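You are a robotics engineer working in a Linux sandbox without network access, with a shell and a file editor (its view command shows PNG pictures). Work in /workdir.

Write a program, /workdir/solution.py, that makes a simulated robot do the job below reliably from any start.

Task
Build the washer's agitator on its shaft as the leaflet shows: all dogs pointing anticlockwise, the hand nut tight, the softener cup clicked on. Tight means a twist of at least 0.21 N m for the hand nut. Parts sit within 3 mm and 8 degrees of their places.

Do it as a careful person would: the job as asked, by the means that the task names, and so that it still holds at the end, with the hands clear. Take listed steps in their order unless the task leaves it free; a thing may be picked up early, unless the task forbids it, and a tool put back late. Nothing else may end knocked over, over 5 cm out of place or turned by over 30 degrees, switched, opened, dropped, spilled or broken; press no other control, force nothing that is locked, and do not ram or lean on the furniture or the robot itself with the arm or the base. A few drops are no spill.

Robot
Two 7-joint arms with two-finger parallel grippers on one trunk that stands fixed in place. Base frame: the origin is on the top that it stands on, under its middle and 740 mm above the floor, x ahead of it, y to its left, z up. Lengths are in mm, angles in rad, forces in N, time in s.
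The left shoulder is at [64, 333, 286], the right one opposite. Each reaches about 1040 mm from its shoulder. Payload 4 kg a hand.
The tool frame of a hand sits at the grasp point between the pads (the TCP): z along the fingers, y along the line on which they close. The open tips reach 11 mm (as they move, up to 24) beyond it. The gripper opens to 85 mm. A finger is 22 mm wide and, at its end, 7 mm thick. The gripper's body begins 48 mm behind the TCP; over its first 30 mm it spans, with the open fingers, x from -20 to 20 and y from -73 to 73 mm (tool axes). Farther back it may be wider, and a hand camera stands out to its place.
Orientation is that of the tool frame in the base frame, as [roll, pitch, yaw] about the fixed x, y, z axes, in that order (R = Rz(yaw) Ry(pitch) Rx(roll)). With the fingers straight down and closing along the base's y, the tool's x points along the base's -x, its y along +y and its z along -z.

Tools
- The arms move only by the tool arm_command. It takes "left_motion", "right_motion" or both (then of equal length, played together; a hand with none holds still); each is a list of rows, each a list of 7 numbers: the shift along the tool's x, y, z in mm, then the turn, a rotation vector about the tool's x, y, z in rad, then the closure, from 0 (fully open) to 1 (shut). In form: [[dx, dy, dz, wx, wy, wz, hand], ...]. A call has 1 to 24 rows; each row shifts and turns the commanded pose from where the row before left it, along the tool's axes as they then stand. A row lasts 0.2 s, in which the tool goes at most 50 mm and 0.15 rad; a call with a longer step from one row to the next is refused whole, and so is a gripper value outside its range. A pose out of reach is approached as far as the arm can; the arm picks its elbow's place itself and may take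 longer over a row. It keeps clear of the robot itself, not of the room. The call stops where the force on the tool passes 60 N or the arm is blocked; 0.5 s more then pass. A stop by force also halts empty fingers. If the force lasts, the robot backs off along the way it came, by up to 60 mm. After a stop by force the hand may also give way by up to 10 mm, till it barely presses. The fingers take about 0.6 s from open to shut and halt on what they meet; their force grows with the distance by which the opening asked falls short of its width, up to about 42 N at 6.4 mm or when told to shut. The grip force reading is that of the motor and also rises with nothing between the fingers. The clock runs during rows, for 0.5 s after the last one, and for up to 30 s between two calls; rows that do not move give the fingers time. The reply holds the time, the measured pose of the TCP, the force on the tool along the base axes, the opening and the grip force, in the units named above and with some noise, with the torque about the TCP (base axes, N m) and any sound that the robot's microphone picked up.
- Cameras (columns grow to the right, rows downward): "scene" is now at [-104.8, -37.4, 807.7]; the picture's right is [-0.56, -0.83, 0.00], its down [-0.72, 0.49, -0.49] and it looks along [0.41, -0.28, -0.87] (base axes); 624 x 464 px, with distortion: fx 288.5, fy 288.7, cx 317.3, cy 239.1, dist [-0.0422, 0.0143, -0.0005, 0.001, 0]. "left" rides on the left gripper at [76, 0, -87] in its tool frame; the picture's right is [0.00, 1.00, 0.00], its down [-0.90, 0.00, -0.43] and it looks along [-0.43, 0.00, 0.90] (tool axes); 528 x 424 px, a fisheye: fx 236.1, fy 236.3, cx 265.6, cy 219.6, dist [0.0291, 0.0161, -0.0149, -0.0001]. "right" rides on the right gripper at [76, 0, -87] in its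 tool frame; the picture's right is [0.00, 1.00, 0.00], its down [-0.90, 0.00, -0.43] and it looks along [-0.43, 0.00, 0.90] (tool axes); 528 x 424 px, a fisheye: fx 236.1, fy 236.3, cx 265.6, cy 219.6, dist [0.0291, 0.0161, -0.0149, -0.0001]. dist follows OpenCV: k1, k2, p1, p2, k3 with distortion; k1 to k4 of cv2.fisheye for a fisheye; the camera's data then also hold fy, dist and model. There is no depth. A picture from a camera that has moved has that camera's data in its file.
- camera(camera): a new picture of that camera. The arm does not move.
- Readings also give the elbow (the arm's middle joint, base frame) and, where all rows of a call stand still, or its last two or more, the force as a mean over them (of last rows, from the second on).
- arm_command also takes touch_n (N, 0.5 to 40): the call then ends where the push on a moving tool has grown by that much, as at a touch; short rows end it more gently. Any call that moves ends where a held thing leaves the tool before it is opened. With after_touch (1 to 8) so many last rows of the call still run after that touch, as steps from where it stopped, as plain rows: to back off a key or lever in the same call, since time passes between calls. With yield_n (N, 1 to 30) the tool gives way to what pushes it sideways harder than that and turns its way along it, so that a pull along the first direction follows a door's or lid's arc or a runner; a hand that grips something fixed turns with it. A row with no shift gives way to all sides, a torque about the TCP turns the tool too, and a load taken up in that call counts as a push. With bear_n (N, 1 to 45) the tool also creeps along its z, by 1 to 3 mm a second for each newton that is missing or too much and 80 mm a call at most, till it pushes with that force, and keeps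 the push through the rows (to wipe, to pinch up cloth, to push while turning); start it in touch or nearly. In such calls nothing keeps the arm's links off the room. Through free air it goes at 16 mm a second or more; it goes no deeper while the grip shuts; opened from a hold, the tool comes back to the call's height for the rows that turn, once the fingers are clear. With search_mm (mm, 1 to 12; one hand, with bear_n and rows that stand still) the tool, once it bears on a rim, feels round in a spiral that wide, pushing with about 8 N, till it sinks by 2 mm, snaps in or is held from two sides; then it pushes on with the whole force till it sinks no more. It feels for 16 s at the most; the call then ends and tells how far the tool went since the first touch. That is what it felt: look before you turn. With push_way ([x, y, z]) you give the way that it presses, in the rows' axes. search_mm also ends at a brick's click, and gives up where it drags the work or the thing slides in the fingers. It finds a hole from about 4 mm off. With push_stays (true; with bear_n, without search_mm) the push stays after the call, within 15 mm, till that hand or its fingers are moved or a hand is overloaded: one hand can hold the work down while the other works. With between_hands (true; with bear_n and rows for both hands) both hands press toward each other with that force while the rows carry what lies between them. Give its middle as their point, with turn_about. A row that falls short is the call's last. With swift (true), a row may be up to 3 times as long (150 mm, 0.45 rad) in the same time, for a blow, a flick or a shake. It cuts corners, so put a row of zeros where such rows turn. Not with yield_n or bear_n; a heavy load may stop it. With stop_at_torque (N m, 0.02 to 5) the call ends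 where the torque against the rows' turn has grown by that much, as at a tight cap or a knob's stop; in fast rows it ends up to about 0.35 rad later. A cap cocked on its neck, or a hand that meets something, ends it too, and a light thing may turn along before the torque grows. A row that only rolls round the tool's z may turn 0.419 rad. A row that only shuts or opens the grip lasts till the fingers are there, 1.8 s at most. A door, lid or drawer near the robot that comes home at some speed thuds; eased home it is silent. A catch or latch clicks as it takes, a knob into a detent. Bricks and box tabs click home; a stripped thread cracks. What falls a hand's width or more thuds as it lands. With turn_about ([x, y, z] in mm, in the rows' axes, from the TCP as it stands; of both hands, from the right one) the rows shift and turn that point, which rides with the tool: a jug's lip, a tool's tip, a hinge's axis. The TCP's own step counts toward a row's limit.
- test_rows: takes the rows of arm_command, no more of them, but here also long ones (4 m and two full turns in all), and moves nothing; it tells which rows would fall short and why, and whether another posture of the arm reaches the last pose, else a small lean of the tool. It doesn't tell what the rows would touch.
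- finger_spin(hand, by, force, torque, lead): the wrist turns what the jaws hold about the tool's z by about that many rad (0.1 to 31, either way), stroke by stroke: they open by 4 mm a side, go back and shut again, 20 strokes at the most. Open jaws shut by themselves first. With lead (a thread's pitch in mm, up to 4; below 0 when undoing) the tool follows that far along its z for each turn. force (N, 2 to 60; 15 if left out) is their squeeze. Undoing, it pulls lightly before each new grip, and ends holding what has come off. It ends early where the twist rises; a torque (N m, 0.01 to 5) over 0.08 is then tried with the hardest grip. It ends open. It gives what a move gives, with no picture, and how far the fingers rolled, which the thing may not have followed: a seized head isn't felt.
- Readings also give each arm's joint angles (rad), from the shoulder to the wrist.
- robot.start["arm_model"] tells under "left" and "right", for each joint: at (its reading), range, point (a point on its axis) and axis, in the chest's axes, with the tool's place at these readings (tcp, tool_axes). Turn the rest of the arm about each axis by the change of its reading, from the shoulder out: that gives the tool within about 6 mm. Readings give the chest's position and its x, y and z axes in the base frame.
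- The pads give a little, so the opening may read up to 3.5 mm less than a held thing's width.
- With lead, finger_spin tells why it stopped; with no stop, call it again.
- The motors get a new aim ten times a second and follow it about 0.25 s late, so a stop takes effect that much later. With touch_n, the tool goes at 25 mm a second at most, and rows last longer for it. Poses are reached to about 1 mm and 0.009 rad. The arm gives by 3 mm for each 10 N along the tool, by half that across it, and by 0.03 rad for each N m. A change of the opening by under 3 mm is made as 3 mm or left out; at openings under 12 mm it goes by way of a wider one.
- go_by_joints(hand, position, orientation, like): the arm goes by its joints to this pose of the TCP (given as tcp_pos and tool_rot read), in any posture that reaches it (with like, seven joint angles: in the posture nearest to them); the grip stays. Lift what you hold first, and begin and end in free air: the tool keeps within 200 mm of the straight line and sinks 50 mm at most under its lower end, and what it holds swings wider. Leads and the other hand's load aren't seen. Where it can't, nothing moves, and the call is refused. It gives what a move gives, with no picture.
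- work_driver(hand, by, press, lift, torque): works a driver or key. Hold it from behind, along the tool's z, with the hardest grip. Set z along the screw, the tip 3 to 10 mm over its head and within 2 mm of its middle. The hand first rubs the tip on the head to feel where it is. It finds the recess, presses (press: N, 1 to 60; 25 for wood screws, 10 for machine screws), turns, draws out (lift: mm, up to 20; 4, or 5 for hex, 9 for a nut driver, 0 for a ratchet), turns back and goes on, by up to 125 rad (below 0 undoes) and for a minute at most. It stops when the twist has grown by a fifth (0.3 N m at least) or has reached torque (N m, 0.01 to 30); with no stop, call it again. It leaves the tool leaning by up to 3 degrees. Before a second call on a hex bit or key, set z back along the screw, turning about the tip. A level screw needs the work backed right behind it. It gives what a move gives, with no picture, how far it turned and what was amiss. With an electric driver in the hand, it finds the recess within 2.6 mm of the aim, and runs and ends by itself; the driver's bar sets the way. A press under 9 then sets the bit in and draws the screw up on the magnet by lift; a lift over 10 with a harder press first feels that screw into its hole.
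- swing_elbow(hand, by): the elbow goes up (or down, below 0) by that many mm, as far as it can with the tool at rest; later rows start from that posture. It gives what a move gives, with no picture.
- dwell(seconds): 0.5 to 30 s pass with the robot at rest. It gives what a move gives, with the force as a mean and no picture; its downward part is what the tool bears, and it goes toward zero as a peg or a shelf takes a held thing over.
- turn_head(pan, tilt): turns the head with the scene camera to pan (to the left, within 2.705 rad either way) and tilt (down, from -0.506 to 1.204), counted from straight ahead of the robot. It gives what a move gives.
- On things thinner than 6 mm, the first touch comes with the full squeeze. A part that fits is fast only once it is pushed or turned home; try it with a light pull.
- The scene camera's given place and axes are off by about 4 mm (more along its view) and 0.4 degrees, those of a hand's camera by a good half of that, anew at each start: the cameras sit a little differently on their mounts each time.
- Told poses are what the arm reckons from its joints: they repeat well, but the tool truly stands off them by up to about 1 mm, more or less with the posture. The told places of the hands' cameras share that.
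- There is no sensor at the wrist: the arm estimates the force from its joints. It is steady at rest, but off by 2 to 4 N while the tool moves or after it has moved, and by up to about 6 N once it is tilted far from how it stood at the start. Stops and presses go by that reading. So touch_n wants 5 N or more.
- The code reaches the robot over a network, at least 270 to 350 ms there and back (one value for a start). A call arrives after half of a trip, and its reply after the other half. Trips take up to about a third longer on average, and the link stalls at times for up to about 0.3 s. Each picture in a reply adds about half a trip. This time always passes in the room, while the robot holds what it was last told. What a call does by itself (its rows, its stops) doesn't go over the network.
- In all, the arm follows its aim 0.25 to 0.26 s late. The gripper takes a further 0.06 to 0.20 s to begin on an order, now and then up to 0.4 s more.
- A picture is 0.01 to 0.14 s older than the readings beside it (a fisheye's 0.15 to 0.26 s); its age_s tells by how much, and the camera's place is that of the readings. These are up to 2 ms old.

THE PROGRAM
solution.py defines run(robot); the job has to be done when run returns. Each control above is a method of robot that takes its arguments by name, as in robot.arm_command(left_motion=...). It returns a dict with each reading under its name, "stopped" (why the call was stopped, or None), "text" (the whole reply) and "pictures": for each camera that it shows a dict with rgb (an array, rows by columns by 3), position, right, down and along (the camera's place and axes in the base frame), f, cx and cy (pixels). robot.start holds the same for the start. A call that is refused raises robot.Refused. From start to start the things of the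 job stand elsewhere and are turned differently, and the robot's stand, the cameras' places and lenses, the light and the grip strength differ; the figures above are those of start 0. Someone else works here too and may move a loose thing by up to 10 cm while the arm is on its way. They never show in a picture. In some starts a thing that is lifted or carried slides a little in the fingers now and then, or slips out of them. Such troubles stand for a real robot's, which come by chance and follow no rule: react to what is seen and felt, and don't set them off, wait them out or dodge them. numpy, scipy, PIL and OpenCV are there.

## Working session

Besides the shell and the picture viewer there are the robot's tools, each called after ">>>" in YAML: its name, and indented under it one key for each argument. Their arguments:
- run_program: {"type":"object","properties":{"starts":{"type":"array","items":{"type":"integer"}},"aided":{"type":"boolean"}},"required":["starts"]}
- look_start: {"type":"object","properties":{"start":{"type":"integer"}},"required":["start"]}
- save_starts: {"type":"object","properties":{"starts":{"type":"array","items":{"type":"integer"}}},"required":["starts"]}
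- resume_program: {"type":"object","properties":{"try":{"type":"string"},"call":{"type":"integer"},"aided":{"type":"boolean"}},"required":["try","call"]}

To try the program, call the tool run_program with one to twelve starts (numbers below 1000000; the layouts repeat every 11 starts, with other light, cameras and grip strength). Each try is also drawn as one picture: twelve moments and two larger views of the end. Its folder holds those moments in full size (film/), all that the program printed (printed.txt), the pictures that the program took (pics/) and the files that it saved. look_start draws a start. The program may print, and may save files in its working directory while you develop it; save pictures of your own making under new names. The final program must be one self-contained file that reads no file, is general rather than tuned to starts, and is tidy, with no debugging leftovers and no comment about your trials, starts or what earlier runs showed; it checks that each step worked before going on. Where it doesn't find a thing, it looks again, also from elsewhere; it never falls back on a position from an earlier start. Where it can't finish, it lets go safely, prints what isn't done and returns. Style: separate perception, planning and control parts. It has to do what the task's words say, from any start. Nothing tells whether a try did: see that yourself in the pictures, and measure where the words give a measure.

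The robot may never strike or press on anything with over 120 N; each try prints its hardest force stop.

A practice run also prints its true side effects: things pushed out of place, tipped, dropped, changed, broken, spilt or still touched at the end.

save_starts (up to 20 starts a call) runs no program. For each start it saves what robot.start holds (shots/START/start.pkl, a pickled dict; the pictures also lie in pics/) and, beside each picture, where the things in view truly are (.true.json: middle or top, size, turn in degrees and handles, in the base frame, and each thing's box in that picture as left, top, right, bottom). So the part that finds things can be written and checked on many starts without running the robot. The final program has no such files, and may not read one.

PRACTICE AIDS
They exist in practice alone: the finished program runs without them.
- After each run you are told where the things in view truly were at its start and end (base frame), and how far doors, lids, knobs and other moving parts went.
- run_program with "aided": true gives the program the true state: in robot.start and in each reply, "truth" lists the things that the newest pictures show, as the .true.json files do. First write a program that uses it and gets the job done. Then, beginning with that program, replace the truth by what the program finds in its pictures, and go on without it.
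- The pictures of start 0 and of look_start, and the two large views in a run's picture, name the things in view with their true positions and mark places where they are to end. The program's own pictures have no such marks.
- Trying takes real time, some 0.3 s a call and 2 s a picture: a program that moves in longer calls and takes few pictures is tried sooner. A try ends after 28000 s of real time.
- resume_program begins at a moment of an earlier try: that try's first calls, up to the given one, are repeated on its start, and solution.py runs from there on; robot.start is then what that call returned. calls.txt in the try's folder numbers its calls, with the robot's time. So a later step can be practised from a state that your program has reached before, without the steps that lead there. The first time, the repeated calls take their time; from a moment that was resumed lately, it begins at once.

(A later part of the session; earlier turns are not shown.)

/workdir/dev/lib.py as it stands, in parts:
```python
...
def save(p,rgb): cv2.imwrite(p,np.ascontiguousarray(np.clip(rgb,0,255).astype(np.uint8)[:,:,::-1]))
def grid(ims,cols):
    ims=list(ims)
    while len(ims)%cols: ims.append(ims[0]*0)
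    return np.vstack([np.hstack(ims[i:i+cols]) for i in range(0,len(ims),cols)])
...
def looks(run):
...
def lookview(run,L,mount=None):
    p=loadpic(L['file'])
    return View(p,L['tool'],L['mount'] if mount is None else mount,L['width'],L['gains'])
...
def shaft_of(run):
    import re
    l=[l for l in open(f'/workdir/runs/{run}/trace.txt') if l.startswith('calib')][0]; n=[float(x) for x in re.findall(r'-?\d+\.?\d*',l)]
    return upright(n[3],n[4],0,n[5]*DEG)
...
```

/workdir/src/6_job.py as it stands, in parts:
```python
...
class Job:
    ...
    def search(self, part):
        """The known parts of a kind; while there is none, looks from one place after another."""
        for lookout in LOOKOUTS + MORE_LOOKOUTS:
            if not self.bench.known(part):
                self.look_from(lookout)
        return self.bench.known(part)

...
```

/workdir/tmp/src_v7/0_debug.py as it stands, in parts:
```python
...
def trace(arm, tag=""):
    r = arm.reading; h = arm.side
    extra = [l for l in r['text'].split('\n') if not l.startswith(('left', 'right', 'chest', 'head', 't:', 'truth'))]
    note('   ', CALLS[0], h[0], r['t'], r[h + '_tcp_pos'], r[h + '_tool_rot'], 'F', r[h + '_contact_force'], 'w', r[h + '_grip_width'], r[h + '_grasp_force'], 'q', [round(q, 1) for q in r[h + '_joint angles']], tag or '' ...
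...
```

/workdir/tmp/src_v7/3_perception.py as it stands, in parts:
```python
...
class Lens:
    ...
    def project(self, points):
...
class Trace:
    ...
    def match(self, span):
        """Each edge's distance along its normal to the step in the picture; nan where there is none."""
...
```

>>> run_program:
  starts: [85,88,90,91,93,95,96,97,98,99,100,101]

```text
start 85: the program ran to its end; ended at 867 s after 381 calls; force stops 0; side effects: none; picture: runs/049_start85/film.png
truly, at the start (base frame, mm): vaned base middle [206.0, -544.0, 83.0], turned 99.0 degrees; thrust ring middle [394.0, -278.0, 4.0], turned 162.0 degrees; spiral auger middle [193.0, -77.0, 47.0], turned -73.0 degrees; drive cam middle [357.0, -29.0, 12.0], turned 16.0 degrees; agitator dog middle [396.0, -152.0, 9.0], turned -62.0 degrees; agitator dog middle [334.0, 75.0, 9.0], turned -130.0 degrees; agitator dog middle [311.0, 136.0, 9.0], turned -62.0 degrees; agitator dog middle [68.0, -62.0, 9.0], turned 179.0 degrees; dog retainer middle [395.0, -461.0, 8.0], turned -153.0 degrees; hand nut middle [402.0, 168.0, 9.0], turned 115.0 degrees; softener cup middle [122.0, 194.0, 48.0], turned 62.0 degrees
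truly, at the end (base frame, mm): vaned base middle [199.0, -249.0, 95.0], turned -179.0 degrees; spiral auger middle [199.0, -250.0, 144.0], turned -116.0 degrees; agitator dog middle [169.0, -258.0, 192.0], turned 180.0 degrees; hand nut middle [200.0, -250.0, 226.0], turned 53.0 degrees; softener cup middle [199.0, -250.0, 232.0], turned 32.0 degrees
The agitator is built.
calls 381

start 88: the program ran to its end; ended at 1199 s after 550 calls; force stops 0; side effects: none; picture: runs/049_start88/film.png
truly, at the start (base frame, mm): vaned base middle [171.0, -612.0, 83.0], turned 70.0 degrees; thrust ring middle [323.0, -409.0, 4.0], turned 33.0 degrees; spiral auger middle [165.0, -35.0, 47.0], turned 94.0 degrees; drive cam middle [321.0, -45.0, 12.0], turned 97.0 degrees; agitator dog middle [68.0, 118.0, 9.0], turned 15.0 degrees; agitator dog middle [386.0, -222.0, 9.0], turned -106.0 degrees; agitator dog middle [311.0, 223.0, 9.0], turned 51.0 degrees; agitator dog middle [416.0, -110.0, 9.0], turned -92.0 degrees; dog retainer middle [378.0, -551.0, 8.0], turned -159.0 degrees; hand nut middle [401.0, -276.0, 9.0], turned -53.0 degrees; softener cup middle [417.0, 99.0, 48.0], turned 148.0 degrees
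truly, at the end (base frame, mm): vaned base middle [200.0, -249.0, 95.0], turned -180.0 degrees; thrust ring middle [201.0, -249.0, 93.0], turned 102.0 degrees; spiral auger middle [201.0, -249.0, 144.0], turned 65.0 degrees; drive cam middle [200.0, -250.0, 189.0], turned 90.0 degrees; agitator dog middle [193.0, -219.0, 192.0], turned 89.0 degrees; agitator dog middle [207.0, -282.0, 192.0], turned -90.0 degrees; agitator dog middle [231.0, -243.0, 192.0], turned 3.0 degrees; agitator dog middle [169.0, -257.0, 192.0], turned 180.0 degrees; dog retainer middle [200.0, -251.0, 209.0], turned -104.0 degrees; hand nut middle [200.0, -250.0, 226.0], turned -68.0 degrees; softener cup middle [201.0, -249.0, 232.0], turned 133.0 degrees
Trying again: the part slipped out of the fingers.
The agitator is built.
calls 550

start 90: the program ran to its end; ended at 918 s after 422 calls; force stops 0; side effects: none; picture: runs/049_start90/film.png
truly, at the start (base frame, mm): vaned base middle [196.0, -531.0, 83.0], turned -179.0 degrees; thrust ring middle [377.0, -250.0, 4.0], turned 72.0 degrees; spiral auger middle [242.0, 17.0, 47.0], turned 91.0 degrees; drive cam middle [407.0, -9.0, 12.0], turned 87.0 degrees; agitator dog middle [390.0, -124.0, 9.0], turned -91.0 degrees; agitator dog middle [317.0, -77.0, 9.0], turned 88.0 degrees; agitator dog middle [25.0, -208.0, 9.0], turned 118.0 degrees; agitator dog middle [358.0, 93.0, 9.0], turned 139.0 degrees; dog retainer middle [367.0, -478.0, 8.0], turned -154.0 degrees; hand nut middle [411.0, -346.0, 9.0], turned -134.0 degrees; softener cup middle [140.0, 195.0, 48.0], turned 142.0 degrees
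truly, at the end (base frame, mm): vaned base middle [200.0, -250.0, 95.0], turned -90.0 degrees; spiral auger middle [200.0, -250.0, 144.0], turned 58.0 degrees; drive cam middle [199.0, -250.0, 189.0], turned 90.0 degrees; agitator dog middle [207.0, -282.0, 192.0], turned -92.0 degrees; agitator dog middle [169.0, -257.0, 192.0], turned -179.0 degrees; agitator dog middle [231.0, -242.0, 192.0], turned 1.0 degrees; agitator dog middle [192.0, -218.0, 192.0], turned 90.0 degrees; dog retainer middle [200.0, -250.0, 209.0], turned -98.0 degrees; softener cup middle [200.0, -250.0, 232.0], turned 97.0 degrees
Trying again: the fingers did not close on the vaned base.
The agitator is built.
calls 422

start 91: the program ran to its end; ended at 884 s after 393 calls; force stops 0; side effects: none; picture: runs/049_start91/film.png
truly, at the start (base frame, mm): vaned base middle [165.0, -663.0, 83.0], turned 125.0 degrees; thrust ring middle [410.0, -284.0, 4.0], turned 130.0 degrees; spiral auger middle [143.0, -9.0, 47.0], turned 75.0 degrees; drive cam middle [375.0, -30.0, 12.0], turned -21.0 degrees; agitator dog middle [420.0, 94.0, 9.0], turned -39.0 degrees; agitator dog middle [341.0, 123.0, 9.0], turned 106.0 degrees; agitator dog middle [249.0, -42.0, 9.0], turned 9.0 degrees; agitator dog middle [392.0, 185.0, 9.0], turned -180.0 degrees; dog retainer middle [387.0, -425.0, 8.0], turned 17.0 degrees; hand nut middle [390.0, -169.0, 9.0], turned -172.0 degrees; softener cup middle [8.0, 138.0, 48.0], turned 0.0 degrees
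truly, at the end (base frame, mm): vaned base middle [200.0, -251.0, 95.0], turned -90.0 degrees; thrust ring middle [200.0, -250.0, 93.0], turned 142.0 degrees; spiral auger middle [200.0, -250.0, 144.0], turned 30.0 degrees; drive cam middle [199.0, -250.0, 189.0], turned 0.0 degrees; agitator dog middle [207.0, -281.0, 192.0], turned -88.0 degrees; agitator dog middle [168.0, -257.0, 192.0], turned -179.0 degrees; agitator dog middle [231.0, -242.0, 192.0], turned 0.0 degrees; agitator dog middle [192.0, -219.0, 192.0], turned 90.0 degrees; dog retainer middle [199.0, -250.0, 209.0], turned 62.0 degrees; hand nut middle [200.0, -250.0, 226.0], turned 155.0 degrees; softener cup middle [200.0, -250.0, 232.0], turned -60.0 degrees
The agitator is built.
calls 393

start 93: the program ran to its end; ended at 1436 s after 652 calls; force stops 0; side effects: none; picture: runs/049_start93/film.png
truly, at the start (base frame, mm): vaned base middle [205.0, -593.0, 83.0], turned -146.0 degrees; thrust ring middle [360.0, -354.0, 4.0], turned 2.0 degrees; spiral auger middle [130.0, -38.0, 47.0], turned 87.0 degrees; drive cam middle [361.0, -70.0, 12.0], turned -74.0 degrees; agitator dog middle [320.0, 158.0, 9.0], turned -22.0 degrees; agitator dog middle [233.0, -72.0, 9.0], turned 1.0 degrees; agitator dog middle [368.0, -268.0, 9.0], turned 170.0 degrees; agitator dog middle [234.0, -115.0, 9.0], turned 99.0 degrees; dog retainer middle [428.0, -520.0, 8.0], turned 14.0 degrees; hand nut middle [402.0, -169.0, 9.0], turned -39.0 degrees; softener cup middle [165.0, 180.0, 48.0], turned -9.0 degrees
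truly, at the end (base frame, mm): vaned base middle [200.0, -250.0, 95.0], turned 0.0 degrees; thrust ring middle [200.0, -250.0, 93.0], turned 32.0 degrees; spiral auger middle [200.0, -250.0, 144.0], turned 42.0 degrees; drive cam middle [199.0, -250.0, 189.0], turned -90.0 degrees; agitator dog middle [231.0, -242.0, 192.0], turned -1.0 degrees; agitator dog middle [207.0, -281.0, 192.0], turned -90.0 degrees; agitator dog middle [192.0, -218.0, 192.0], turned 91.0 degrees; agitator dog middle [168.0, -257.0, 192.0], turned -179.0 degrees; dog retainer middle [199.0, -250.0, 209.0], turned 74.0 degrees; hand nut middle [200.0, -250.0, 226.0], turned -126.0 degrees; softener cup middle [200.0, -250.0, 232.0], turned -54.0 degrees
Trying again: the fingers did not close on the vaned base.
Trying again: the part slipped out of the fingers.
Trying again: the part slipped out of the fingers.
The agitator is built.
calls 652

start 95: the program ran to its end; ended at 980 s after 428 calls; force stops 0; side effects: none; picture: runs/049_start95/film.png
truly, at the start (base frame, mm): vaned base middle [182.0, -548.0, 83.0], turned 146.0 degrees; thrust ring middle [391.0, -313.0, 4.0], turned 47.0 degrees; spiral auger middle [193.0, 15.0, 47.0], turned 82.0 degrees; drive cam middle [408.0, 29.0, 12.0], turned -17.0 degrees; agitator dog middle [358.0, -75.0, 9.0], turned -13.0 degrees; agitator dog middle [355.0, 164.0, 9.0], turned 73.0 degrees; agitator dog middle [209.0, 170.0, 9.0], turned 32.0 degrees; agitator dog middle [392.0, 227.0, 9.0], turned 38.0 degrees; dog retainer middle [396.0, -446.0, 8.0], turned 124.0 degrees; hand nut middle [314.0, 41.0, 9.0], turned 133.0 degrees; softener cup middle [114.0, 170.0, 48.0], turned -19.0 degrees
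truly, at the end (base frame, mm): vaned base middle [201.0, -250.0, 95.0], turned -90.0 degrees; thrust ring middle [201.0, -249.0, 93.0], turned 71.0 degrees; spiral auger middle [200.0, -249.0, 144.0], turned 38.0 degrees; drive cam middle [200.0, -250.0, 189.0], turned 2.0 degrees; agitator dog middle [208.0, -281.0, 192.0], turned -85.0 degrees; agitator dog middle [192.0, -219.0, 192.0], turned 93.0 degrees; agitator dog middle [169.0, -259.0, 192.0], turned -179.0 degrees; agitator dog middle [231.0, -242.0, 192.0], turned 2.0 degrees; dog retainer middle [200.0, -250.0, 209.0], turned 167.0 degrees; hand nut middle [200.0, -250.0, 226.0], turned 145.0 degrees; softener cup middle [200.0, -249.0, 232.0], turned -64.0 degrees
Trying again: the fingers did not close on the drive cam.
The agitator is built.
calls 428

start 96: the program ran to its end; ended at 1104 s after 514 calls; force stops 0; side effects: none; picture: runs/049_start96/film.png
truly, at the start (base frame, mm): vaned base middle [206.0, -544.0, 83.0], turned 99.0 degrees; thrust ring middle [394.0, -278.0, 4.0], turned 162.0 degrees; spiral auger middle [193.0, -77.0, 47.0], turned -73.0 degrees; drive cam middle [357.0, -29.0, 12.0], turned 16.0 degrees; agitator dog middle [396.0, -152.0, 9.0], turned -62.0 degrees; agitator dog middle [334.0, 75.0, 9.0], turned -130.0 degrees; agitator dog middle [311.0, 136.0, 9.0], turned -63.0 degrees; agitator dog middle [68.0, -62.0, 9.0], turned 179.0 degrees; dog retainer middle [395.0, -461.0, 8.0], turned -153.0 degrees; hand nut middle [402.0, 168.0, 9.0], turned 115.0 degrees; softener cup middle [122.0, 194.0, 48.0], turned 62.0 degrees
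truly, at the end (base frame, mm): vaned base middle [200.0, -250.0, 95.0], turned -180.0 degrees; spiral auger middle [200.0, -250.0, 144.0], turned -117.0 degrees; agitator dog middle [168.0, -258.0, 192.0], turned 179.0 degrees; hand nut middle [200.0, -250.0, 226.0], turned 53.0 degrees; softener cup middle [200.0, -250.0, 232.0], turned 30.0 degrees
Trying again: the fingers did not close on the thrust ring.
Trying again: the part slipped out of the fingers.
The agitator is built.
calls 514

start 97: the program ran to its end; ended at 921 s after 422 calls; force stops 0; side effects: none; picture: runs/049_start97/film.png
truly, at the start (base frame, mm): vaned base middle [165.0, -526.0, 83.0], turned 177.0 degrees; thrust ring middle [399.0, -286.0, 4.0], turned 17.0 degrees; spiral auger middle [152.0, -24.0, 47.0], turned 95.0 degrees; drive cam middle [340.0, -35.0, 12.0], turned -62.0 degrees; agitator dog middle [357.0, 105.0, 9.0], turned -8.0 degrees; agitator dog middle [348.0, 179.0, 9.0], turned -146.0 degrees; agitator dog middle [356.0, -121.0, 9.0], turned -49.0 degrees; agitator dog middle [278.0, 79.0, 9.0], turned 50.0 degrees; dog retainer middle [357.0, -398.0, 8.0], turned 16.0 degrees; hand nut middle [381.0, -209.0, 9.0], turned 174.0 degrees; softener cup middle [180.0, 170.0, 48.0], turned 15.0 degrees
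truly, at the end (base frame, mm): vaned base middle [200.0, -250.0, 95.0], turned -90.0 degrees; thrust ring middle [201.0, -249.0, 93.0], turned 41.0 degrees; spiral auger middle [201.0, -250.0, 144.0], turned 65.0 degrees; drive cam middle [201.0, -250.0, 189.0], turned -90.0 degrees; agitator dog middle [208.0, -282.0, 192.0], turned -90.0 degrees; agitator dog middle [193.0, -219.0, 192.0], turned 88.0 degrees; agitator dog middle [232.0, -243.0, 192.0], turned -1.0 degrees; agitator dog middle [169.0, -258.0, 192.0], turned 179.0 degrees; dog retainer middle [200.0, -250.0, 209.0], turned 61.0 degrees; hand nut middle [200.0, -250.0, 226.0], turned 164.0 degrees; softener cup middle [201.0, -250.0, 232.0], turned -30.0 degrees
Trying again: the fingers did not close on the dog.
The agitator is built.
calls 422

start 98: the program ran to its end; ended at 986 s after 452 calls; force stops 0; side effects: none; picture: runs/049_start98/film.png
truly, at the start (base frame, mm): vaned base middle [188.0, -579.0, 83.0], turned 164.0 degrees; thrust ring middle [395.0, -275.0, 4.0], turned 166.0 degrees; spiral auger middle [140.0, -3.0, 47.0], turned 89.0 degrees; drive cam middle [363.0, -62.0, 12.0], turned 166.0 degrees; agitator dog middle [359.0, 147.0, 9.0], turned 24.0 degrees; agitator dog middle [261.0, 37.0, 9.0], turned 40.0 degrees; agitator dog middle [282.0, 158.0, 9.0], turned 56.0 degrees; agitator dog middle [206.0, -101.0, 9.0], turned 94.0 degrees; dog retainer middle [403.0, -519.0, 8.0], turned -129.0 degrees; hand nut middle [272.0, -56.0, 9.0], turned -70.0 degrees; softener cup middle [121.0, 194.0, 48.0], turned 163.0 degrees
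truly, at the end (base frame, mm): vaned base middle [200.0, -250.0, 95.0], turned -90.0 degrees; thrust ring middle [201.0, -250.0, 93.0], turned -179.0 degrees; spiral auger middle [200.0, -250.0, 144.0], turned 45.0 degrees; drive cam middle [200.0, -251.0, 189.0], turned 180.0 degrees; agitator dog middle [207.0, -282.0, 192.0], turned -91.0 degrees; agitator dog middle [231.0, -243.0, 192.0], turned 2.0 degrees; agitator dog middle [168.0, -258.0, 192.0], turned 178.0 degrees; agitator dog middle [194.0, -219.0, 192.0], turned 90.0 degrees; dog retainer middle [199.0, -250.0, 209.0], turned -73.0 degrees; hand nut middle [200.0, -250.0, 226.0], turned -114.0 degrees; softener cup middle [200.0, -250.0, 232.0], turned 126.0 degrees
Trying again: the fingers did not close on the vaned base.
Trying again: the part slipped out of the fingers.
The agitator is built.
calls 452

start 99: the program ran to its end; ended at 558 s after 274 calls; force stops 0; side effects: none; picture: runs/049_start99/film.png
truly, at the start (base frame, mm): vaned base middle [171.0, -612.0, 83.0], turned 70.0 degrees; thrust ring middle [323.0, -410.0, 4.0], turned 33.0 degrees; spiral auger middle [165.0, -35.0, 47.0], turned 94.0 degrees; drive cam middle [321.0, -46.0, 12.0], turned 97.0 degrees; agitator dog middle [68.0, 118.0, 9.0], turned 15.0 degrees; agitator dog middle [386.0, -222.0, 9.0], turned -106.0 degrees; agitator dog middle [311.0, 223.0, 9.0], turned 51.0 degrees; agitator dog middle [416.0, -110.0, 9.0], turned -92.0 degrees; dog retainer middle [378.0, -551.0, 8.0], turned -159.0 degrees; hand nut middle [401.0, -276.0, 9.0], turned -53.0 degrees; softener cup middle [417.0, 99.0, 48.0], turned 148.0 degrees
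truly, at the end (base frame, mm): vaned base middle [200.0, -250.0, 95.0], turned 179.0 degrees; thrust ring middle [198.0, -243.0, 172.0], turned 97.0 degrees; spiral auger middle [165.0, -35.0, 47.0], turned 94.0 degrees; drive cam middle [321.0, -46.0, 12.0], turned 97.0 degrees; agitator dog middle [68.0, 118.0, 9.0], turned 15.0 degrees; agitator dog middle [386.0, -222.0, 9.0], turned -106.0 degrees; agitator dog middle [311.0, 223.0, 9.0], turned 51.0 degrees; agitator dog middle [416.0, -110.0, 9.0], turned -92.0 degrees; dog retainer middle [378.0, -551.0, 8.0], turned -159.0 degrees; hand nut middle [401.0, -276.0, 9.0], turned -53.0 degrees; softener cup middle [417.0, 99.0, 48.0], turned 148.0 degrees
Trying again: something is in the hand's way.
Trying again: the part slipped out of the fingers.
Stopped: the thrust ring was not found where it can be taken. Not mounted: thrust ring, auger, drive cam, dog, dog, dog, dog, retainer, hand nut, softener cup.
calls 274

start 100: the program ran to its end; ended at 869 s after 392 calls; force stops 0; side effects: none; picture: runs/049_start100/film.png
truly, at the start (base frame, mm): vaned base middle [187.0, -560.0, 83.0], turned 75.0 degrees; thrust ring middle [404.0, -223.0, 4.0], turned 0.0 degrees; spiral auger middle [136.0, 12.0, 47.0], turned 93.0 degrees; drive cam middle [366.0, -56.0, 12.0], turned -138.0 degrees; agitator dog middle [388.0, 173.0, 9.0], turned -22.0 degrees; agitator dog middle [234.0, -29.0, 9.0], turned 180.0 degrees; agitator dog middle [318.0, 114.0, 9.0], turned -21.0 degrees; agitator dog middle [430.0, -154.0, 9.0], turned 163.0 degrees; dog retainer middle [380.0, -556.0, 8.0], turned 21.0 degrees; hand nut middle [379.0, 95.0, 9.0], turned -67.0 degrees; softener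 cup middle [201.0, 236.0, 48.0], turned -74.0 degrees
truly, at the end (base frame, mm): vaned base middle [200.0, -250.0, 95.0], turned 180.0 degrees; thrust ring middle [200.0, -250.0, 93.0], turned 15.0 degrees; spiral auger middle [200.0, -250.0, 144.0], turned 48.0 degrees; drive cam middle [201.0, -250.0, 189.0], turned 180.0 degrees; agitator dog middle [233.0, -243.0, 192.0], turned 1.0 degrees; agitator dog middle [193.0, -219.0, 192.0], turned 91.0 degrees; agitator dog middle [207.0, -281.0, 192.0], turned -90.0 degrees; agitator dog middle [169.0, -257.0, 192.0], turned 179.0 degrees; dog retainer middle [201.0, -250.0, 209.0], turned 81.0 degrees; hand nut middle [200.0, -250.0, 226.0], turned -126.0 degrees; softener cup middle [200.0, -250.0, 232.0], turned -119.0 degrees
The agitator is built.
calls 392

start 101: the program ran to its end; ended at 1281 s after 574 calls; force stops 0; side effects: none; picture: runs/049_start101/film.png
truly, at the start (base frame, mm): vaned base middle [196.0, -531.0, 83.0], turned -179.0 degrees; thrust ring middle [377.0, -250.0, 4.0], turned 72.0 degrees; spiral auger middle [242.0, 17.0, 47.0], turned 91.0 degrees; drive cam middle [407.0, -9.0, 12.0], turned 87.0 degrees; agitator dog middle [390.0, -124.0, 9.0], turned -91.0 degrees; agitator dog middle [317.0, -77.0, 9.0], turned 88.0 degrees; agitator dog middle [25.0, -208.0, 9.0], turned 118.0 degrees; agitator dog middle [358.0, 93.0, 9.0], turned 139.0 degrees; dog retainer middle [367.0, -478.0, 8.0], turned -154.0 degrees; hand nut middle [411.0, -346.0, 9.0], turned -134.0 degrees; softener cup middle [140.0, 195.0, 48.0], turned 142.0 degrees
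truly, at the end (base frame, mm): vaned base middle [200.0, -250.0, 95.0], turned -90.0 degrees; spiral auger middle [200.0, -250.0, 144.0], turned 60.0 degrees; drive cam middle [201.0, -250.0, 189.0], turned 90.0 degrees; agitator dog middle [194.0, -219.0, 192.0], turned 90.0 degrees; agitator dog middle [169.0, -258.0, 192.0], turned -180.0 degrees; agitator dog middle [232.0, -243.0, 192.0], turned 0.0 degrees; dog retainer middle [200.0, -250.0, 209.0], turned -94.0 degrees; softener cup middle [200.0, -250.0, 232.0], turned 97.0 degrees
Trying again: the part slipped out of the fingers.
The agitator is built.
calls 574
```

```bash
cd /workdir; grep -v '^    ' runs/049_start99/trace.txt | cut -c1-220; grep -n -B12 -A3 "SETBACK" runs/049_start99/trace.txt | cut -c1-260
```

```text
plate [ 199.  -249.4]
calibration [-2.65 -2.22  0.25] [ 199.91 -250.45] -0.01 0.87
map [('dog', [386.0, -223.0], 1.0), ('dog', [415.0, -110.0], 0.9), ('hand nut', [400.0, -276.0], 0.95), ('thrust ring', [323.0, -410.0], 1.0), ('auger', [165.0, -36.0], 0.98), ('dog', [68.0, 117.0], 0.91), ('softener cup
approach vaned base right [ 170.8 -611.8  174.3] -75 0 43 0.1 True
grip vaned base [-6.000e-01 -2.000e-02  1.741e+02] -144.4 0.95 moved [-0.28  0.18]
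carry [209, 209, 209, 209, 209, 209, 209, 209, 209, 209, 209, 209, 209, 209, 209, 209, 209, 209, 209, 209, 209, 209, 209, 209, 420, 420, 420, 420, 420, 420, 420, 420, 420, 420, 420, 420, 420, 429, 429]
recheck None
lowered vaned base [ 0.5 -0.2  6.2] 18.2 False
recheck None
lowered vaned base [-1.7 -0.6  6.2] 18.2 False
SETBACK something is in the hand's way
confirm vaned base 1 (array([-0.5, -0. , -0.3]), -1.2, 0.83, 0)
confirm vaned base 1 (array([-0.5, -0.1, -0.3]), -1.1, 0.84, 0)
approach thrust ring right [ 322.3 -410.    21.8] -45 0 57 0.5 True
grip thrust ring [ 0.32  0.08 21.9 ] -45.2 0.77 moved [0.04 0.09]
carry [57, 57, 57, 57, 57, 57, 57, 57, 57, 57, 57, 57, 73, 109, 121, 166, 268, 268, 268, 268, 268]
recheck None
SETBACK the part slipped out of the fingers
confirm thrust ring 1 None
confirm thrust ring 1 None
confirm thrust ring 1 None
confirm thrust ring 1 None
examined thrust ring [199.0, -251.0, 0.0] 0 None
searched [('softener cup', [418.0, 98.0], 0.97), ('dog', [312.0, 222.0], 0.72), ('drive cam', [321.0, -45.0], 0.98), ('dog', [67.0, 118.0], 0.93), ('auger', [164.0, -36.0], 0.99), ('dog', [386.0, -220.0], 0.98), ('dog', 
examined thrust ring [378.0, 82.0, 4.0] 3 None
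examined thrust ring [340.0, 70.0, 4.0] 3 None
searched [('dog', [312.0, 222.0], 0.72), ('drive cam', [321.0, -45.0], 0.98), ('dog', [67.0, 118.0], 0.93), ('auger', [164.0, -36.0], 0.99), ('dog', [386.0, -220.0], 0.98), ('dog', [415.0, -108.0], 0.94), ('retainer', [3
searched [('dog', [312.0, 222.0], 0.72), ('drive cam', [321.0, -45.0], 0.98), ('dog', [67.0, 118.0], 0.93), ('auger', [164.0, -36.0], 0.99), ('dog', [386.0, -220.0], 0.98), ('dog', [415.0, -108.0], 0.94), ('retainer', [3
examined thrust ring [108.0, -48.0, 4.0] 3 None
searched [('dog', [312.0, 222.0], 0.72), ('drive cam', [321.0, -45.0], 0.98), ('dog', [67.0, 118.0], 0.93), ('auger', [164.0, -36.0], 0.99), ('dog', [386.0, -220.0], 0.98), ('dog', [415.0, -108.0], 0.94), ('retainer', [3
examined thrust ring [30.0, -372.0, 4.0] 0 None
searched [('drive cam', [321.0, -45.0], 0.98), ('dog', [67.0, 118.0], 0.93), ('auger', [164.0, -36.0], 0.99), ('dog', [386.0, -220.0], 0.98), ('dog', [415.0, -108.0], 0.94), ('retainer', [378.0, -552.0], 1.0), ('hand nut
examined thrust ring [398.0, 60.0, 4.0] 3 None
searched [('drive cam', [321.0, -45.0], 0.98), ('auger', [164.0, -36.0], 0.99), ('dog', [386.0, -220.0], 0.98), ('dog', [415.0, -108.0], 0.94), ('retainer', [378.0, -552.0], 1.0), ('hand nut', [400.0, -275.0], 1.0), ('so
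examined thrust ring [110.0, -18.0, 4.0] 3 None
searched [('drive cam', [321.0, -45.0], 0.98), ('auger', [164.0, -36.0], 0.99), ('dog', [386.0, -220.0], 0.98), ('dog', [415.0, -108.0], 0.94), ('retainer', [378.0, -552.0], 1.0), ('hand nut', [400.0, -275.0], 1.0), ('so
examined thrust ring [-30.0, -340.0, 4.0] 2 None
searched [('drive cam', [321.0, -45.0], 0.98), ('auger', [164.0, -36.0], 0.99), ('dog', [386.0, -220.0], 0.98), ('dog', [415.0, -108.0], 0.94), ('retainer', [378.0, -552.0], 1.0), ('hand nut', [400.0, -275.0], 1.0), ('so
74-    77 r 147.7 [200.1, -249.9, 195.2] [3.14, 0.001, 0.644] F [-9.2, -0.1, -3.3] w 43.7 37.0 q [-0.2, -0.2, -0.5, 2.4, -0.1, 0.9, 0.4] 
75-    78 r 148.8 [200.1, -249.9, 195.2] [3.14, 0.001, 0.644] F [-9.4, 0.2, -4.4] w 43.7 37.2 q [-0.2, -0.2, -0.5, 2.4, -0.1, 0.9, 0.4] 
76-    79 r 149.8 [200.2, -249.9, 195.2] [3.14, 0.005, 0.644] F [-12.1, -0.4, -2.9] w 43.7 36.4 q [-0.2, -0.2, -0.5, 2.4, -0.1, 0.9, 0.4] 
77-    80 r 151.4 [199.9, -249.7, 192.3] [3.141, 0.009, 0.642] F [-0.2, 0.7, -2.9] w 43.7 36.1 q [-0.2, -0.2, -0.5, 2.4, -0.1, 0.9, 0.4] {'touch_n': 12} stopped in row 3 (right hand): the force on the tool changed by as much as was asked; the commanded pose no
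78-lowered vaned base [-1.7 -0.6  6.2] 18.2 False
79-    81 r 152.4 [199.9, -249.8, 195.3] [3.141, 0.009, 0.642] F [-0.9, 1.0, -3.9] w 43.7 36.4 q [-0.2, -0.2, -0.5, 2.4, -0.1, 0.9, 0.4] 
80-    82 r 153.4 [199.1, -250.0, 196.1] [3.138, 0.002, 0.592] F [6.0, 1.9, -5.1] w 43.7 37.0 q [-0.2, -0.2, -0.5, 2.4, -0.1, 0.9, 0.3] 
81-    83 r 154.4 [199.1, -250.0, 196.1] [3.137, 0.002, 0.592] F [5.5, 0.3, -1.8] w 43.7 36.8 q [-0.2, -0.2, -0.5, 2.4, -0.1, 0.9, 0.3] 
82-    84 r 155.5 [199.1, -249.6, 195.5] [3.133, 0.005, 0.592] F [4.1, -4.2, -0.8] w 43.7 36.8 q [-0.2, -0.2, -0.5, 2.4, -0.1, 0.9, 0.3] 
83-    85 r 156.6 [199.1, -249.6, 195.4] [3.134, 0.005, 0.593] F [2.8, -7.1, -1.5] w 43.7 37.0 q [-0.2, -0.2, -0.5, 2.4, -0.1, 0.9, 0.3] 
84-    86 r 157.6 [199.2, -249.5, 195.4] [3.133, 0.009, 0.592] F [2.6, -9.3, -1.6] w 43.7 36.5 q [-0.2, -0.2, -0.5, 2.4, -0.1, 0.9, 0.3] 
85-    87 r 158.6 [199.2, -249.4, 195.3] [3.133, 0.012, 0.593] F [1.2, -15.2, 0.7] w 43.7 37.0 q [-0.2, -0.2, -0.5, 2.4, -0.1, 0.9, 0.3] 
86:SETBACK something is in the hand's way
87-    88 r 160.3 [199.1, -249.5, 202.1] [3.131, 0.012, 0.593] F [-1.7, 1.0, -3.8] w 43.7 35.9 q [-0.2, -0.2, -0.5, 2.4, -0.1, 1.0, 0.3] {'touch_n': 12} stopped in row 5 (right hand): the force on the tool changed by as much as was asked; the commanded pose no
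88-    89 r 161.8 [199.1, -249.5, 202.1] [3.131, 0.012, 0.593] F [-2.5, 0.6, 0.6] w 51.3 0.0 q [-0.2, -0.2, -0.5, 2.4, -0.1, 1.0, 0.3] 
89-    90 r 163.4 [199.2, -248.1, 279.9] [3.131, 0.01, 0.593] F [-1.3, 1.3, 0.1] w 51.3 0.1 q [-0.1, -0.4, -0.4, 2.2, -0.1, 1.3, 0.4] 
--
109-    111 r 194.4 [321.9, -409.2, 40.1] [-3.14, 0.004, -0.78] F [-2.1, 1.9, 1.5] w 71.8 0.0 q [-0.3, 0.5, 0.0, 2.4, -0.0, 0.2, -0.5] 
110-    112 r 196.4 [322.1, -409.0, 21.5] [-3.14, 0.004, -0.78] F [-0.1, 1.3, 0.3] w 71.8 0.1 q [-0.3, 0.6, -0.0, 2.4, -0.0, 0.2, -0.5] {'touch_n': 8.0}
111-    113 r 198.5 [322.2, -409.1, 21.9] [-3.14, 0.003, -0.789] F [-0.2, 1.3, 0.3] w 56.6 36.4 q [-0.3, 0.6, 0.0, 2.4, -0.0, 0.2, -0.5] 
112-    look 115
113-grip thrust ring [ 0.32  0.08 21.9 ] -45.2 0.77 moved [0.04 0.09]
114-    116 r 201.6 [321.4, -408.9, 41.8] [-3.14, 0.003, -0.789] F [-1.2, 1.2, -0.7] w 56.6 36.8 q [-0.3, 0.5, 0.0, 2.4, -0.0, 0.2, -0.5] 
115-carry [57, 57, 57, 57, 57, 57, 57, 57, 57, 57, 57, 57, 73, 109, 121, 166, 268, 268, 268, 268, 268]
116-    117 r 207.7 [263.4, -214.4, 227.3] [-3.135, 0.003, 0.52] F [-1.8, -0.5, -0.4] w 55.9 34.6 q [0.1, -0.1, -0.4, 2.2, -0.0, 1.0, 0.1] 
117-    118 r 209.7 [199.1, -250.7, 268.0] [-3.14, 0.005, 0.52] F [0.4, 2.0, 1.7] w 55.9 35.4 q [0.0, -0.3, -0.3, 2.2, -0.1, 1.2, 0.2] 
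118-    look 120
119-recheck None
120-    121 r 213.1 [199.4, -250.6, 228.5] [-3.136, 0.009, 0.52] F [0.4, 3.2, 1.3] w 8.0 37.1 q [0.0, -0.3, -0.3, 2.3, -0.1, 1.1, 0.2]  stopped in row 4 (right hand): the held thing left the tool; the commanded pose is now the measured one
121:SETBACK the part slipped out of the fingers
122-    122 r 214.5 [199.3, -250.6, 228.4] [-3.136, 0.009, 0.522] F [0.2, 1.2, 1.2] w 17.5 0.1 q [0.0, -0.3, -0.3, 2.3, -0.1, 1.1, 0.2] 
123-    123 r 216.0 [199.6, -250.6, 280.3] [-3.137, 0.005, 0.52] F [-0.3, 1.6, -0.2] w 17.5 0.1 q [0.0, -0.3, -0.3, 2.2, -0.1, 1.3, 0.2] 
124-    124 r 217.8 [199.4, -250.7, 279.8] [-3.136, 0.009, 0.52] F [-0.5, 1.6, -0.3] w 85.1 0.1 q [0.0, -0.3, -0.3, 2.2, -0.1, 1.3, 0.2] 
```

View /workdir/runs/049_start99/film.png

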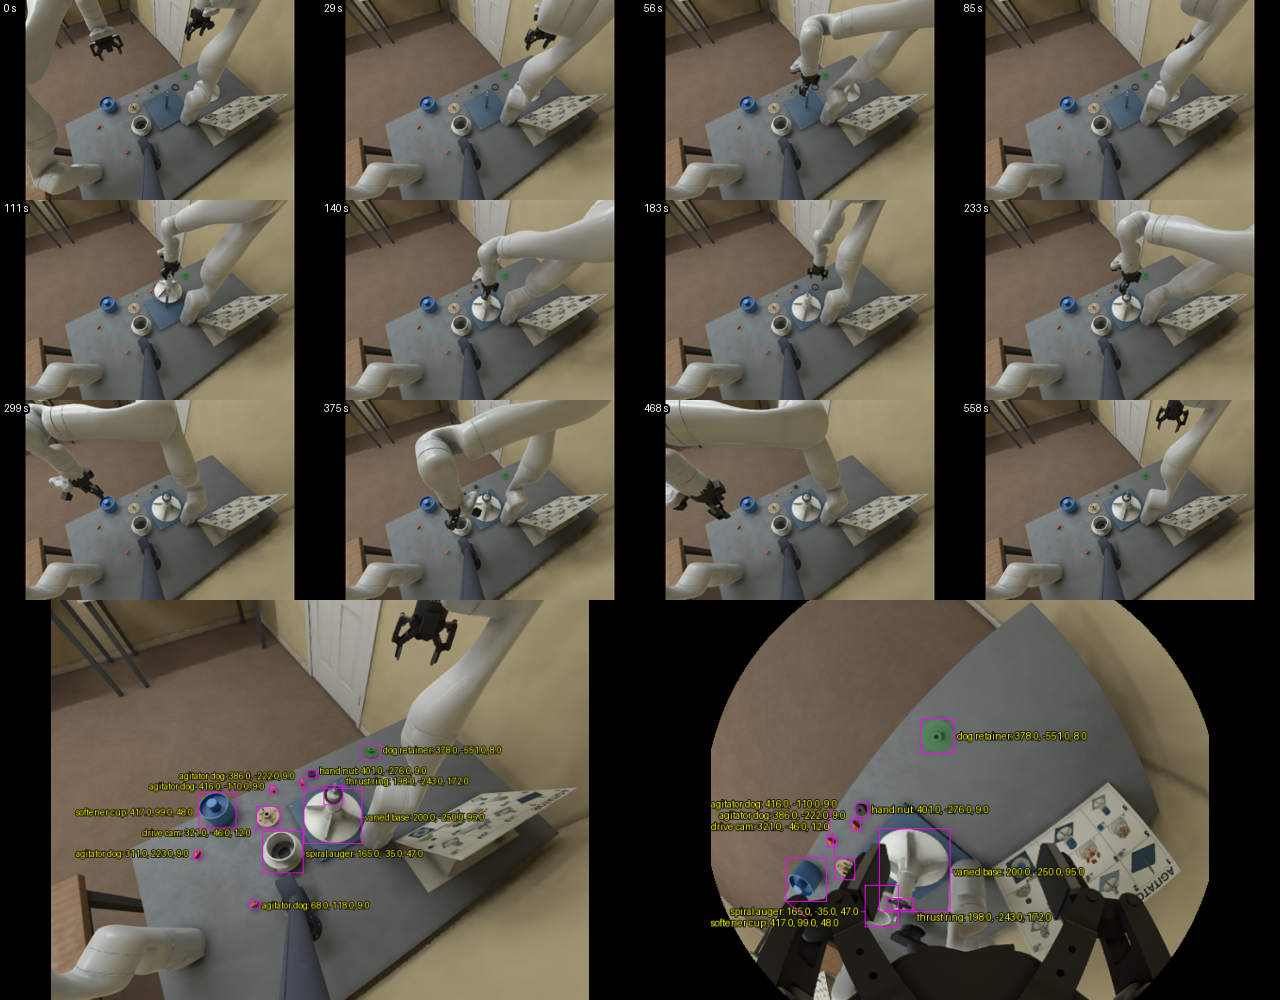

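```bash
cd /workdir; cat > tmp/t98.py <<'E'
exec(open('/workdir/dev/lib.py').read())
run='049_start99'; LL=looks(run); print([L['call'] for L in LL])
sh=shaft_of(run); ims=[]
for L in [L for L in LL if 120<L['call']<150][:6]:
    v=lookview(run,L); print(L['call'],L['tool'][:3,3].round())
    c=v.lens.project(np.array([[200,-250,175.]]))[0]; k=4; M=np.array([[k,0,250-k*c[0]],[0,k,250-k*c[1]]])
    ims.append(cv2.warpAffine(np.clip(v.rgb,0,255).astype(np.uint8),M,(500,500),flags=cv2.INTER_CUBIC))
save('/workdir/tmp/a.png',grid(ims,3))
E
python3 tmp/t98.py; sed -n 60,76p runs/049_start99/trace.txt | cut -c1-250
```

```text
[5, 8, 11, 17, 22, 27, 32, 37, 46, 54, 59, 71, 93, 95, 97, 104, 115, 120, 126, 128, 133, 138, 143, 148, 155, 161, 167, 173, 179, 185, 189, 192, 197, 203, 209, 213, 216, 221, 227, 233, 237, 242, 248, 254, 258, 263, 269, 273]
126 [ 199. -251.  280.]
128 [ 199. -251.  280.]
133 [ 147. -196.  276.]
138 [ 200. -251.  276.]
143 [ 218. -324.  276.]
148 [ 250. -200.  400.]
    64 r 123.8 [199.9, -250.1, 409.7] [3.139, -0.005, 0.621] F [-0.5, 0.3, -3.6] w 43.7 36.6 q [-0.2, -0.4, -0.3, 1.8, -0.1, 1.7, 0.5] 
    65 r 124.8 [199.0, -249.7, 408.9] [3.139, -0.005, 0.619] F [-0.4, 0.2, -3.5] w 43.7 36.7 q [-0.2, -0.4, -0.3, 1.8, -0.1, 1.7, 0.4] 
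    66 r 125.9 [199.9, -250.3, 408.8] [3.139, -0.005, 0.619] F [-0.6, 0.5, -3.9] w 43.7 36.8 q [-0.2, -0.4, -0.3, 1.8, -0.1, 1.7, 0.5] 
    67 r 131.6 [199.6, -250.9, 313.1] [3.139, -0.005, 0.621] F [-0.8, 0.7, -5.3] w 43.7 36.8 q [-0.1, -0.4, -0.4, 2.1, -0.1, 1.4, 0.4] {'touch_n': 12}
    68 r 137.2 [199.7, -250.5, 216.7] [3.139, -0.005, 0.621] F [-0.5, 1.8, -3.8] w 43.7 36.8 q [-0.2, -0.3, -0.5, 2.4, -0.2, 1.0, 0.4] {'touch_n': 12}
    69 r 139.7 [199.9, -250.5, 192.3] [3.139, -0.005, 0.621] F [-1.9, 1.2, -3.4] w 43.7 37.0 q [-0.2, -0.2, -0.5, 2.4, -0.1, 0.9, 0.4] {'touch_n': 12} stopped in row 8 (right hand): the force on the tool changed by as much as was asked; the commanded
lowered vaned base [ 0.5 -0.2  6.2] 18.2 False
    look 71
recheck None
    72 r 142.6 [200.1, -250.8, 195.3] [3.139, -0.005, 0.621] F [-0.7, 1.6, -4.2] w 43.7 36.8 q [-0.2, -0.2, -0.5, 2.4, -0.1, 0.9, 0.4] 
    73 r 143.6 [200.1, -250.8, 195.1] [-3.142, 0.0, 0.644] F [-4.2, 1.1, -5.3] w 43.7 36.5 q [-0.2, -0.2, -0.5, 2.4, -0.1, 0.9, 0.4] 
    74 r 144.6 [200.1, -250.3, 195.3] [-3.142, 0.001, 0.644] F [-4.6, 0.0, -4.9] w 43.7 36.7 q [-0.2, -0.2, -0.5, 2.4, -0.1, 0.9, 0.4] 
    75 r 145.6 [200.1, -250.2, 195.2] [-3.142, 0.001, 0.644] F [-6.3, 0.4, -5.1] w 43.7 36.4 q [-0.2, -0.2, -0.5, 2.4, -0.1, 0.9, 0.4] 
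    76 r 146.7 [200.1, -250.0, 195.2] [3.14, 0.001, 0.644] F [-7.1, -0.9, -4.8] w 43.7 37.2 q [-0.2, -0.2, -0.5, 2.4, -0.1, 0.9, 0.4] 
    77 r 147.7 [200.1, -249.9, 195.2] [3.14, 0.001, 0.644] F [-9.2, -0.1, -3.3] w 43.7 37.0 q [-0.2, -0.2, -0.5, 2.4, -0.1, 0.9, 0.4] 
    78 r 148.8 [200.1, -249.9, 195.2] [3.14, 0.001, 0.644] F [-9.4, 0.2, -4.4] w 43.7 37.2 q [-0.2, -0.2, -0.5, 2.4, -0.1, 0.9, 0.4] 
    79 r 149.8 [200.2, -249.9, 195.2] [3.14, 0.005, 0.644] F [-12.1, -0.4, -2.9] w 43.7 36.4 q [-0.2, -0.2, -0.5, 2.4, -0.1, 0.9, 0.4] 
```

View /workdir/tmp/a.png

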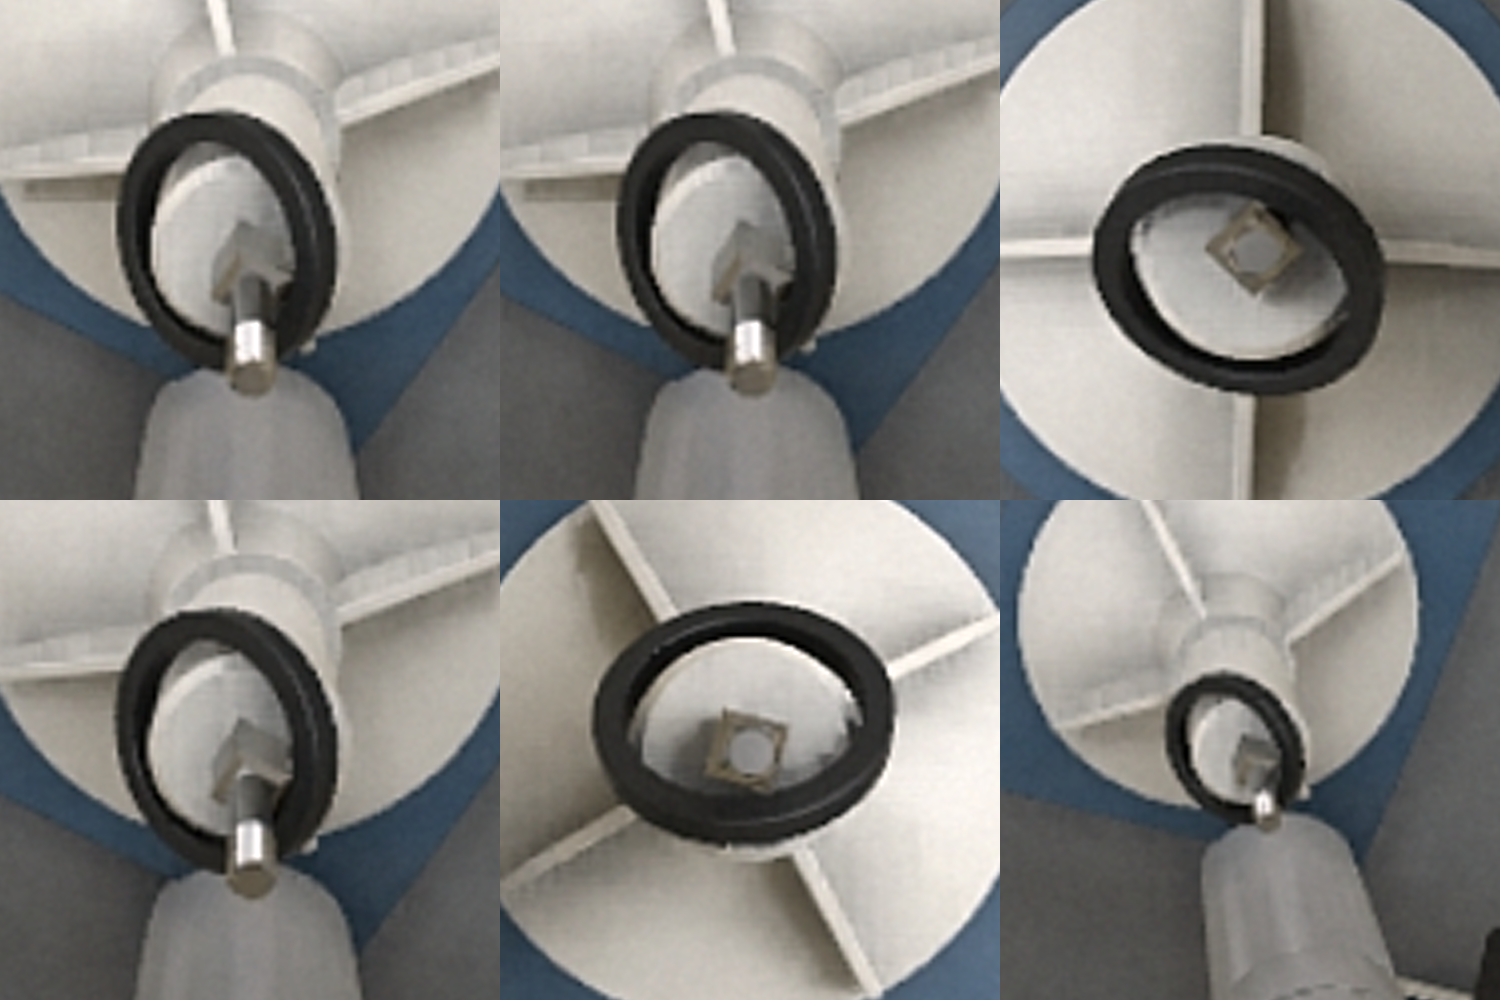

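```bash
cd /workdir; cat > tmp/t99.py <<'E'
import re,glob,numpy as np,collections
rows=[];stuck=collections.defaultdict(list);n=0
for f in sorted(glob.glob('/workdir/runs/0[2-9]*/trace.txt')):
    run=f.split('/')[-2]; part='?'; L=open(f).read().split('\n'); n+=1; phase=''
    for i,l in enumerate(L):
        m=re.match(r'(?:approach|take again) ([a-z ]+?) (?:right|left|\[)',l)
        if m: part=m[1]
        if not l.startswith('    '): 
            if 'left the tool' not in l and l: phase=l.split()[0]
        if 'left the tool' in l:
            p=[float(x) for x in re.search(r'\[(.*?)\]',l)[1].split(',')]
            rows.append((run,part,phase,round(np.hypot(p[0]-200,p[1]+250)),round(p[2])))
        m=re.match(r'lowered ([a-z ]+) \[.*\] (\S+) False',l)
        if m and run>'037': stuck[m[1]].append(round(float(m[2])))
print(n,len(rows))
for r in rows:
    if r[3]<130: print(*r)
print(collections.Counter((r[1],r[2]) for r in rows))
for k,v in stuck.items(): print(k,sorted(collections.Counter(v).items()))
E
python3 tmp/t99.py
```

```text
112 49
025_start19 drive cam grip 1 303
036_start51 thrust ring carry 73 233
036_start54 dog carry 101 159
037_start54 drive cam recheck 1 255
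041_start72 dog carry 117 130
049_start99 thrust ring recheck 1 228
Counter({('dog', 'carry'): 22, ('softener cup', 'carry'): 6, ('hand nut', 'carry'): 3, ('retainer', 'carry'): 3, ('vaned base', 'grip'): 2, ('dog', 'close-up'): 2, ('drive cam', 'grip'): 1, ('auger', 'grip'): 1, ('vaned base', 'carry'): 1, ('dog', 'SETBACK'): 1, ('drive cam', 'carry'): 1, ('thrust ring', 'carry'): 1, ('auger', 'carry'): 1, ('drive cam', 'recheck'): 1, ('dog', 'grip'): 1, ('hand nut', 'grip'): 1, ('thrust ring', 'recheck'): 1})
dog [(184, 2), (196, 3), (197, 8), (198, 8)]
retainer [(201, 3), (202, 2), (204, 1), (215, 10), (216, 50), (217, 3), (230, 2)]
hand nut [(224, 10), (225, 43), (226, 1), (228, 1), (229, 2), (230, 6), (231, 5)]
softener cup [(185, 3), (186, 2), (187, 2), (188, 5)]
drive cam [(177, 4), (178, 2), (179, 2)]
vaned base [(12, 1), (14, 1), (15, 2), (18, 2), (193, 9), (194, 5), (195, 6), (216, 1)]
auger [(100, 2)]
```

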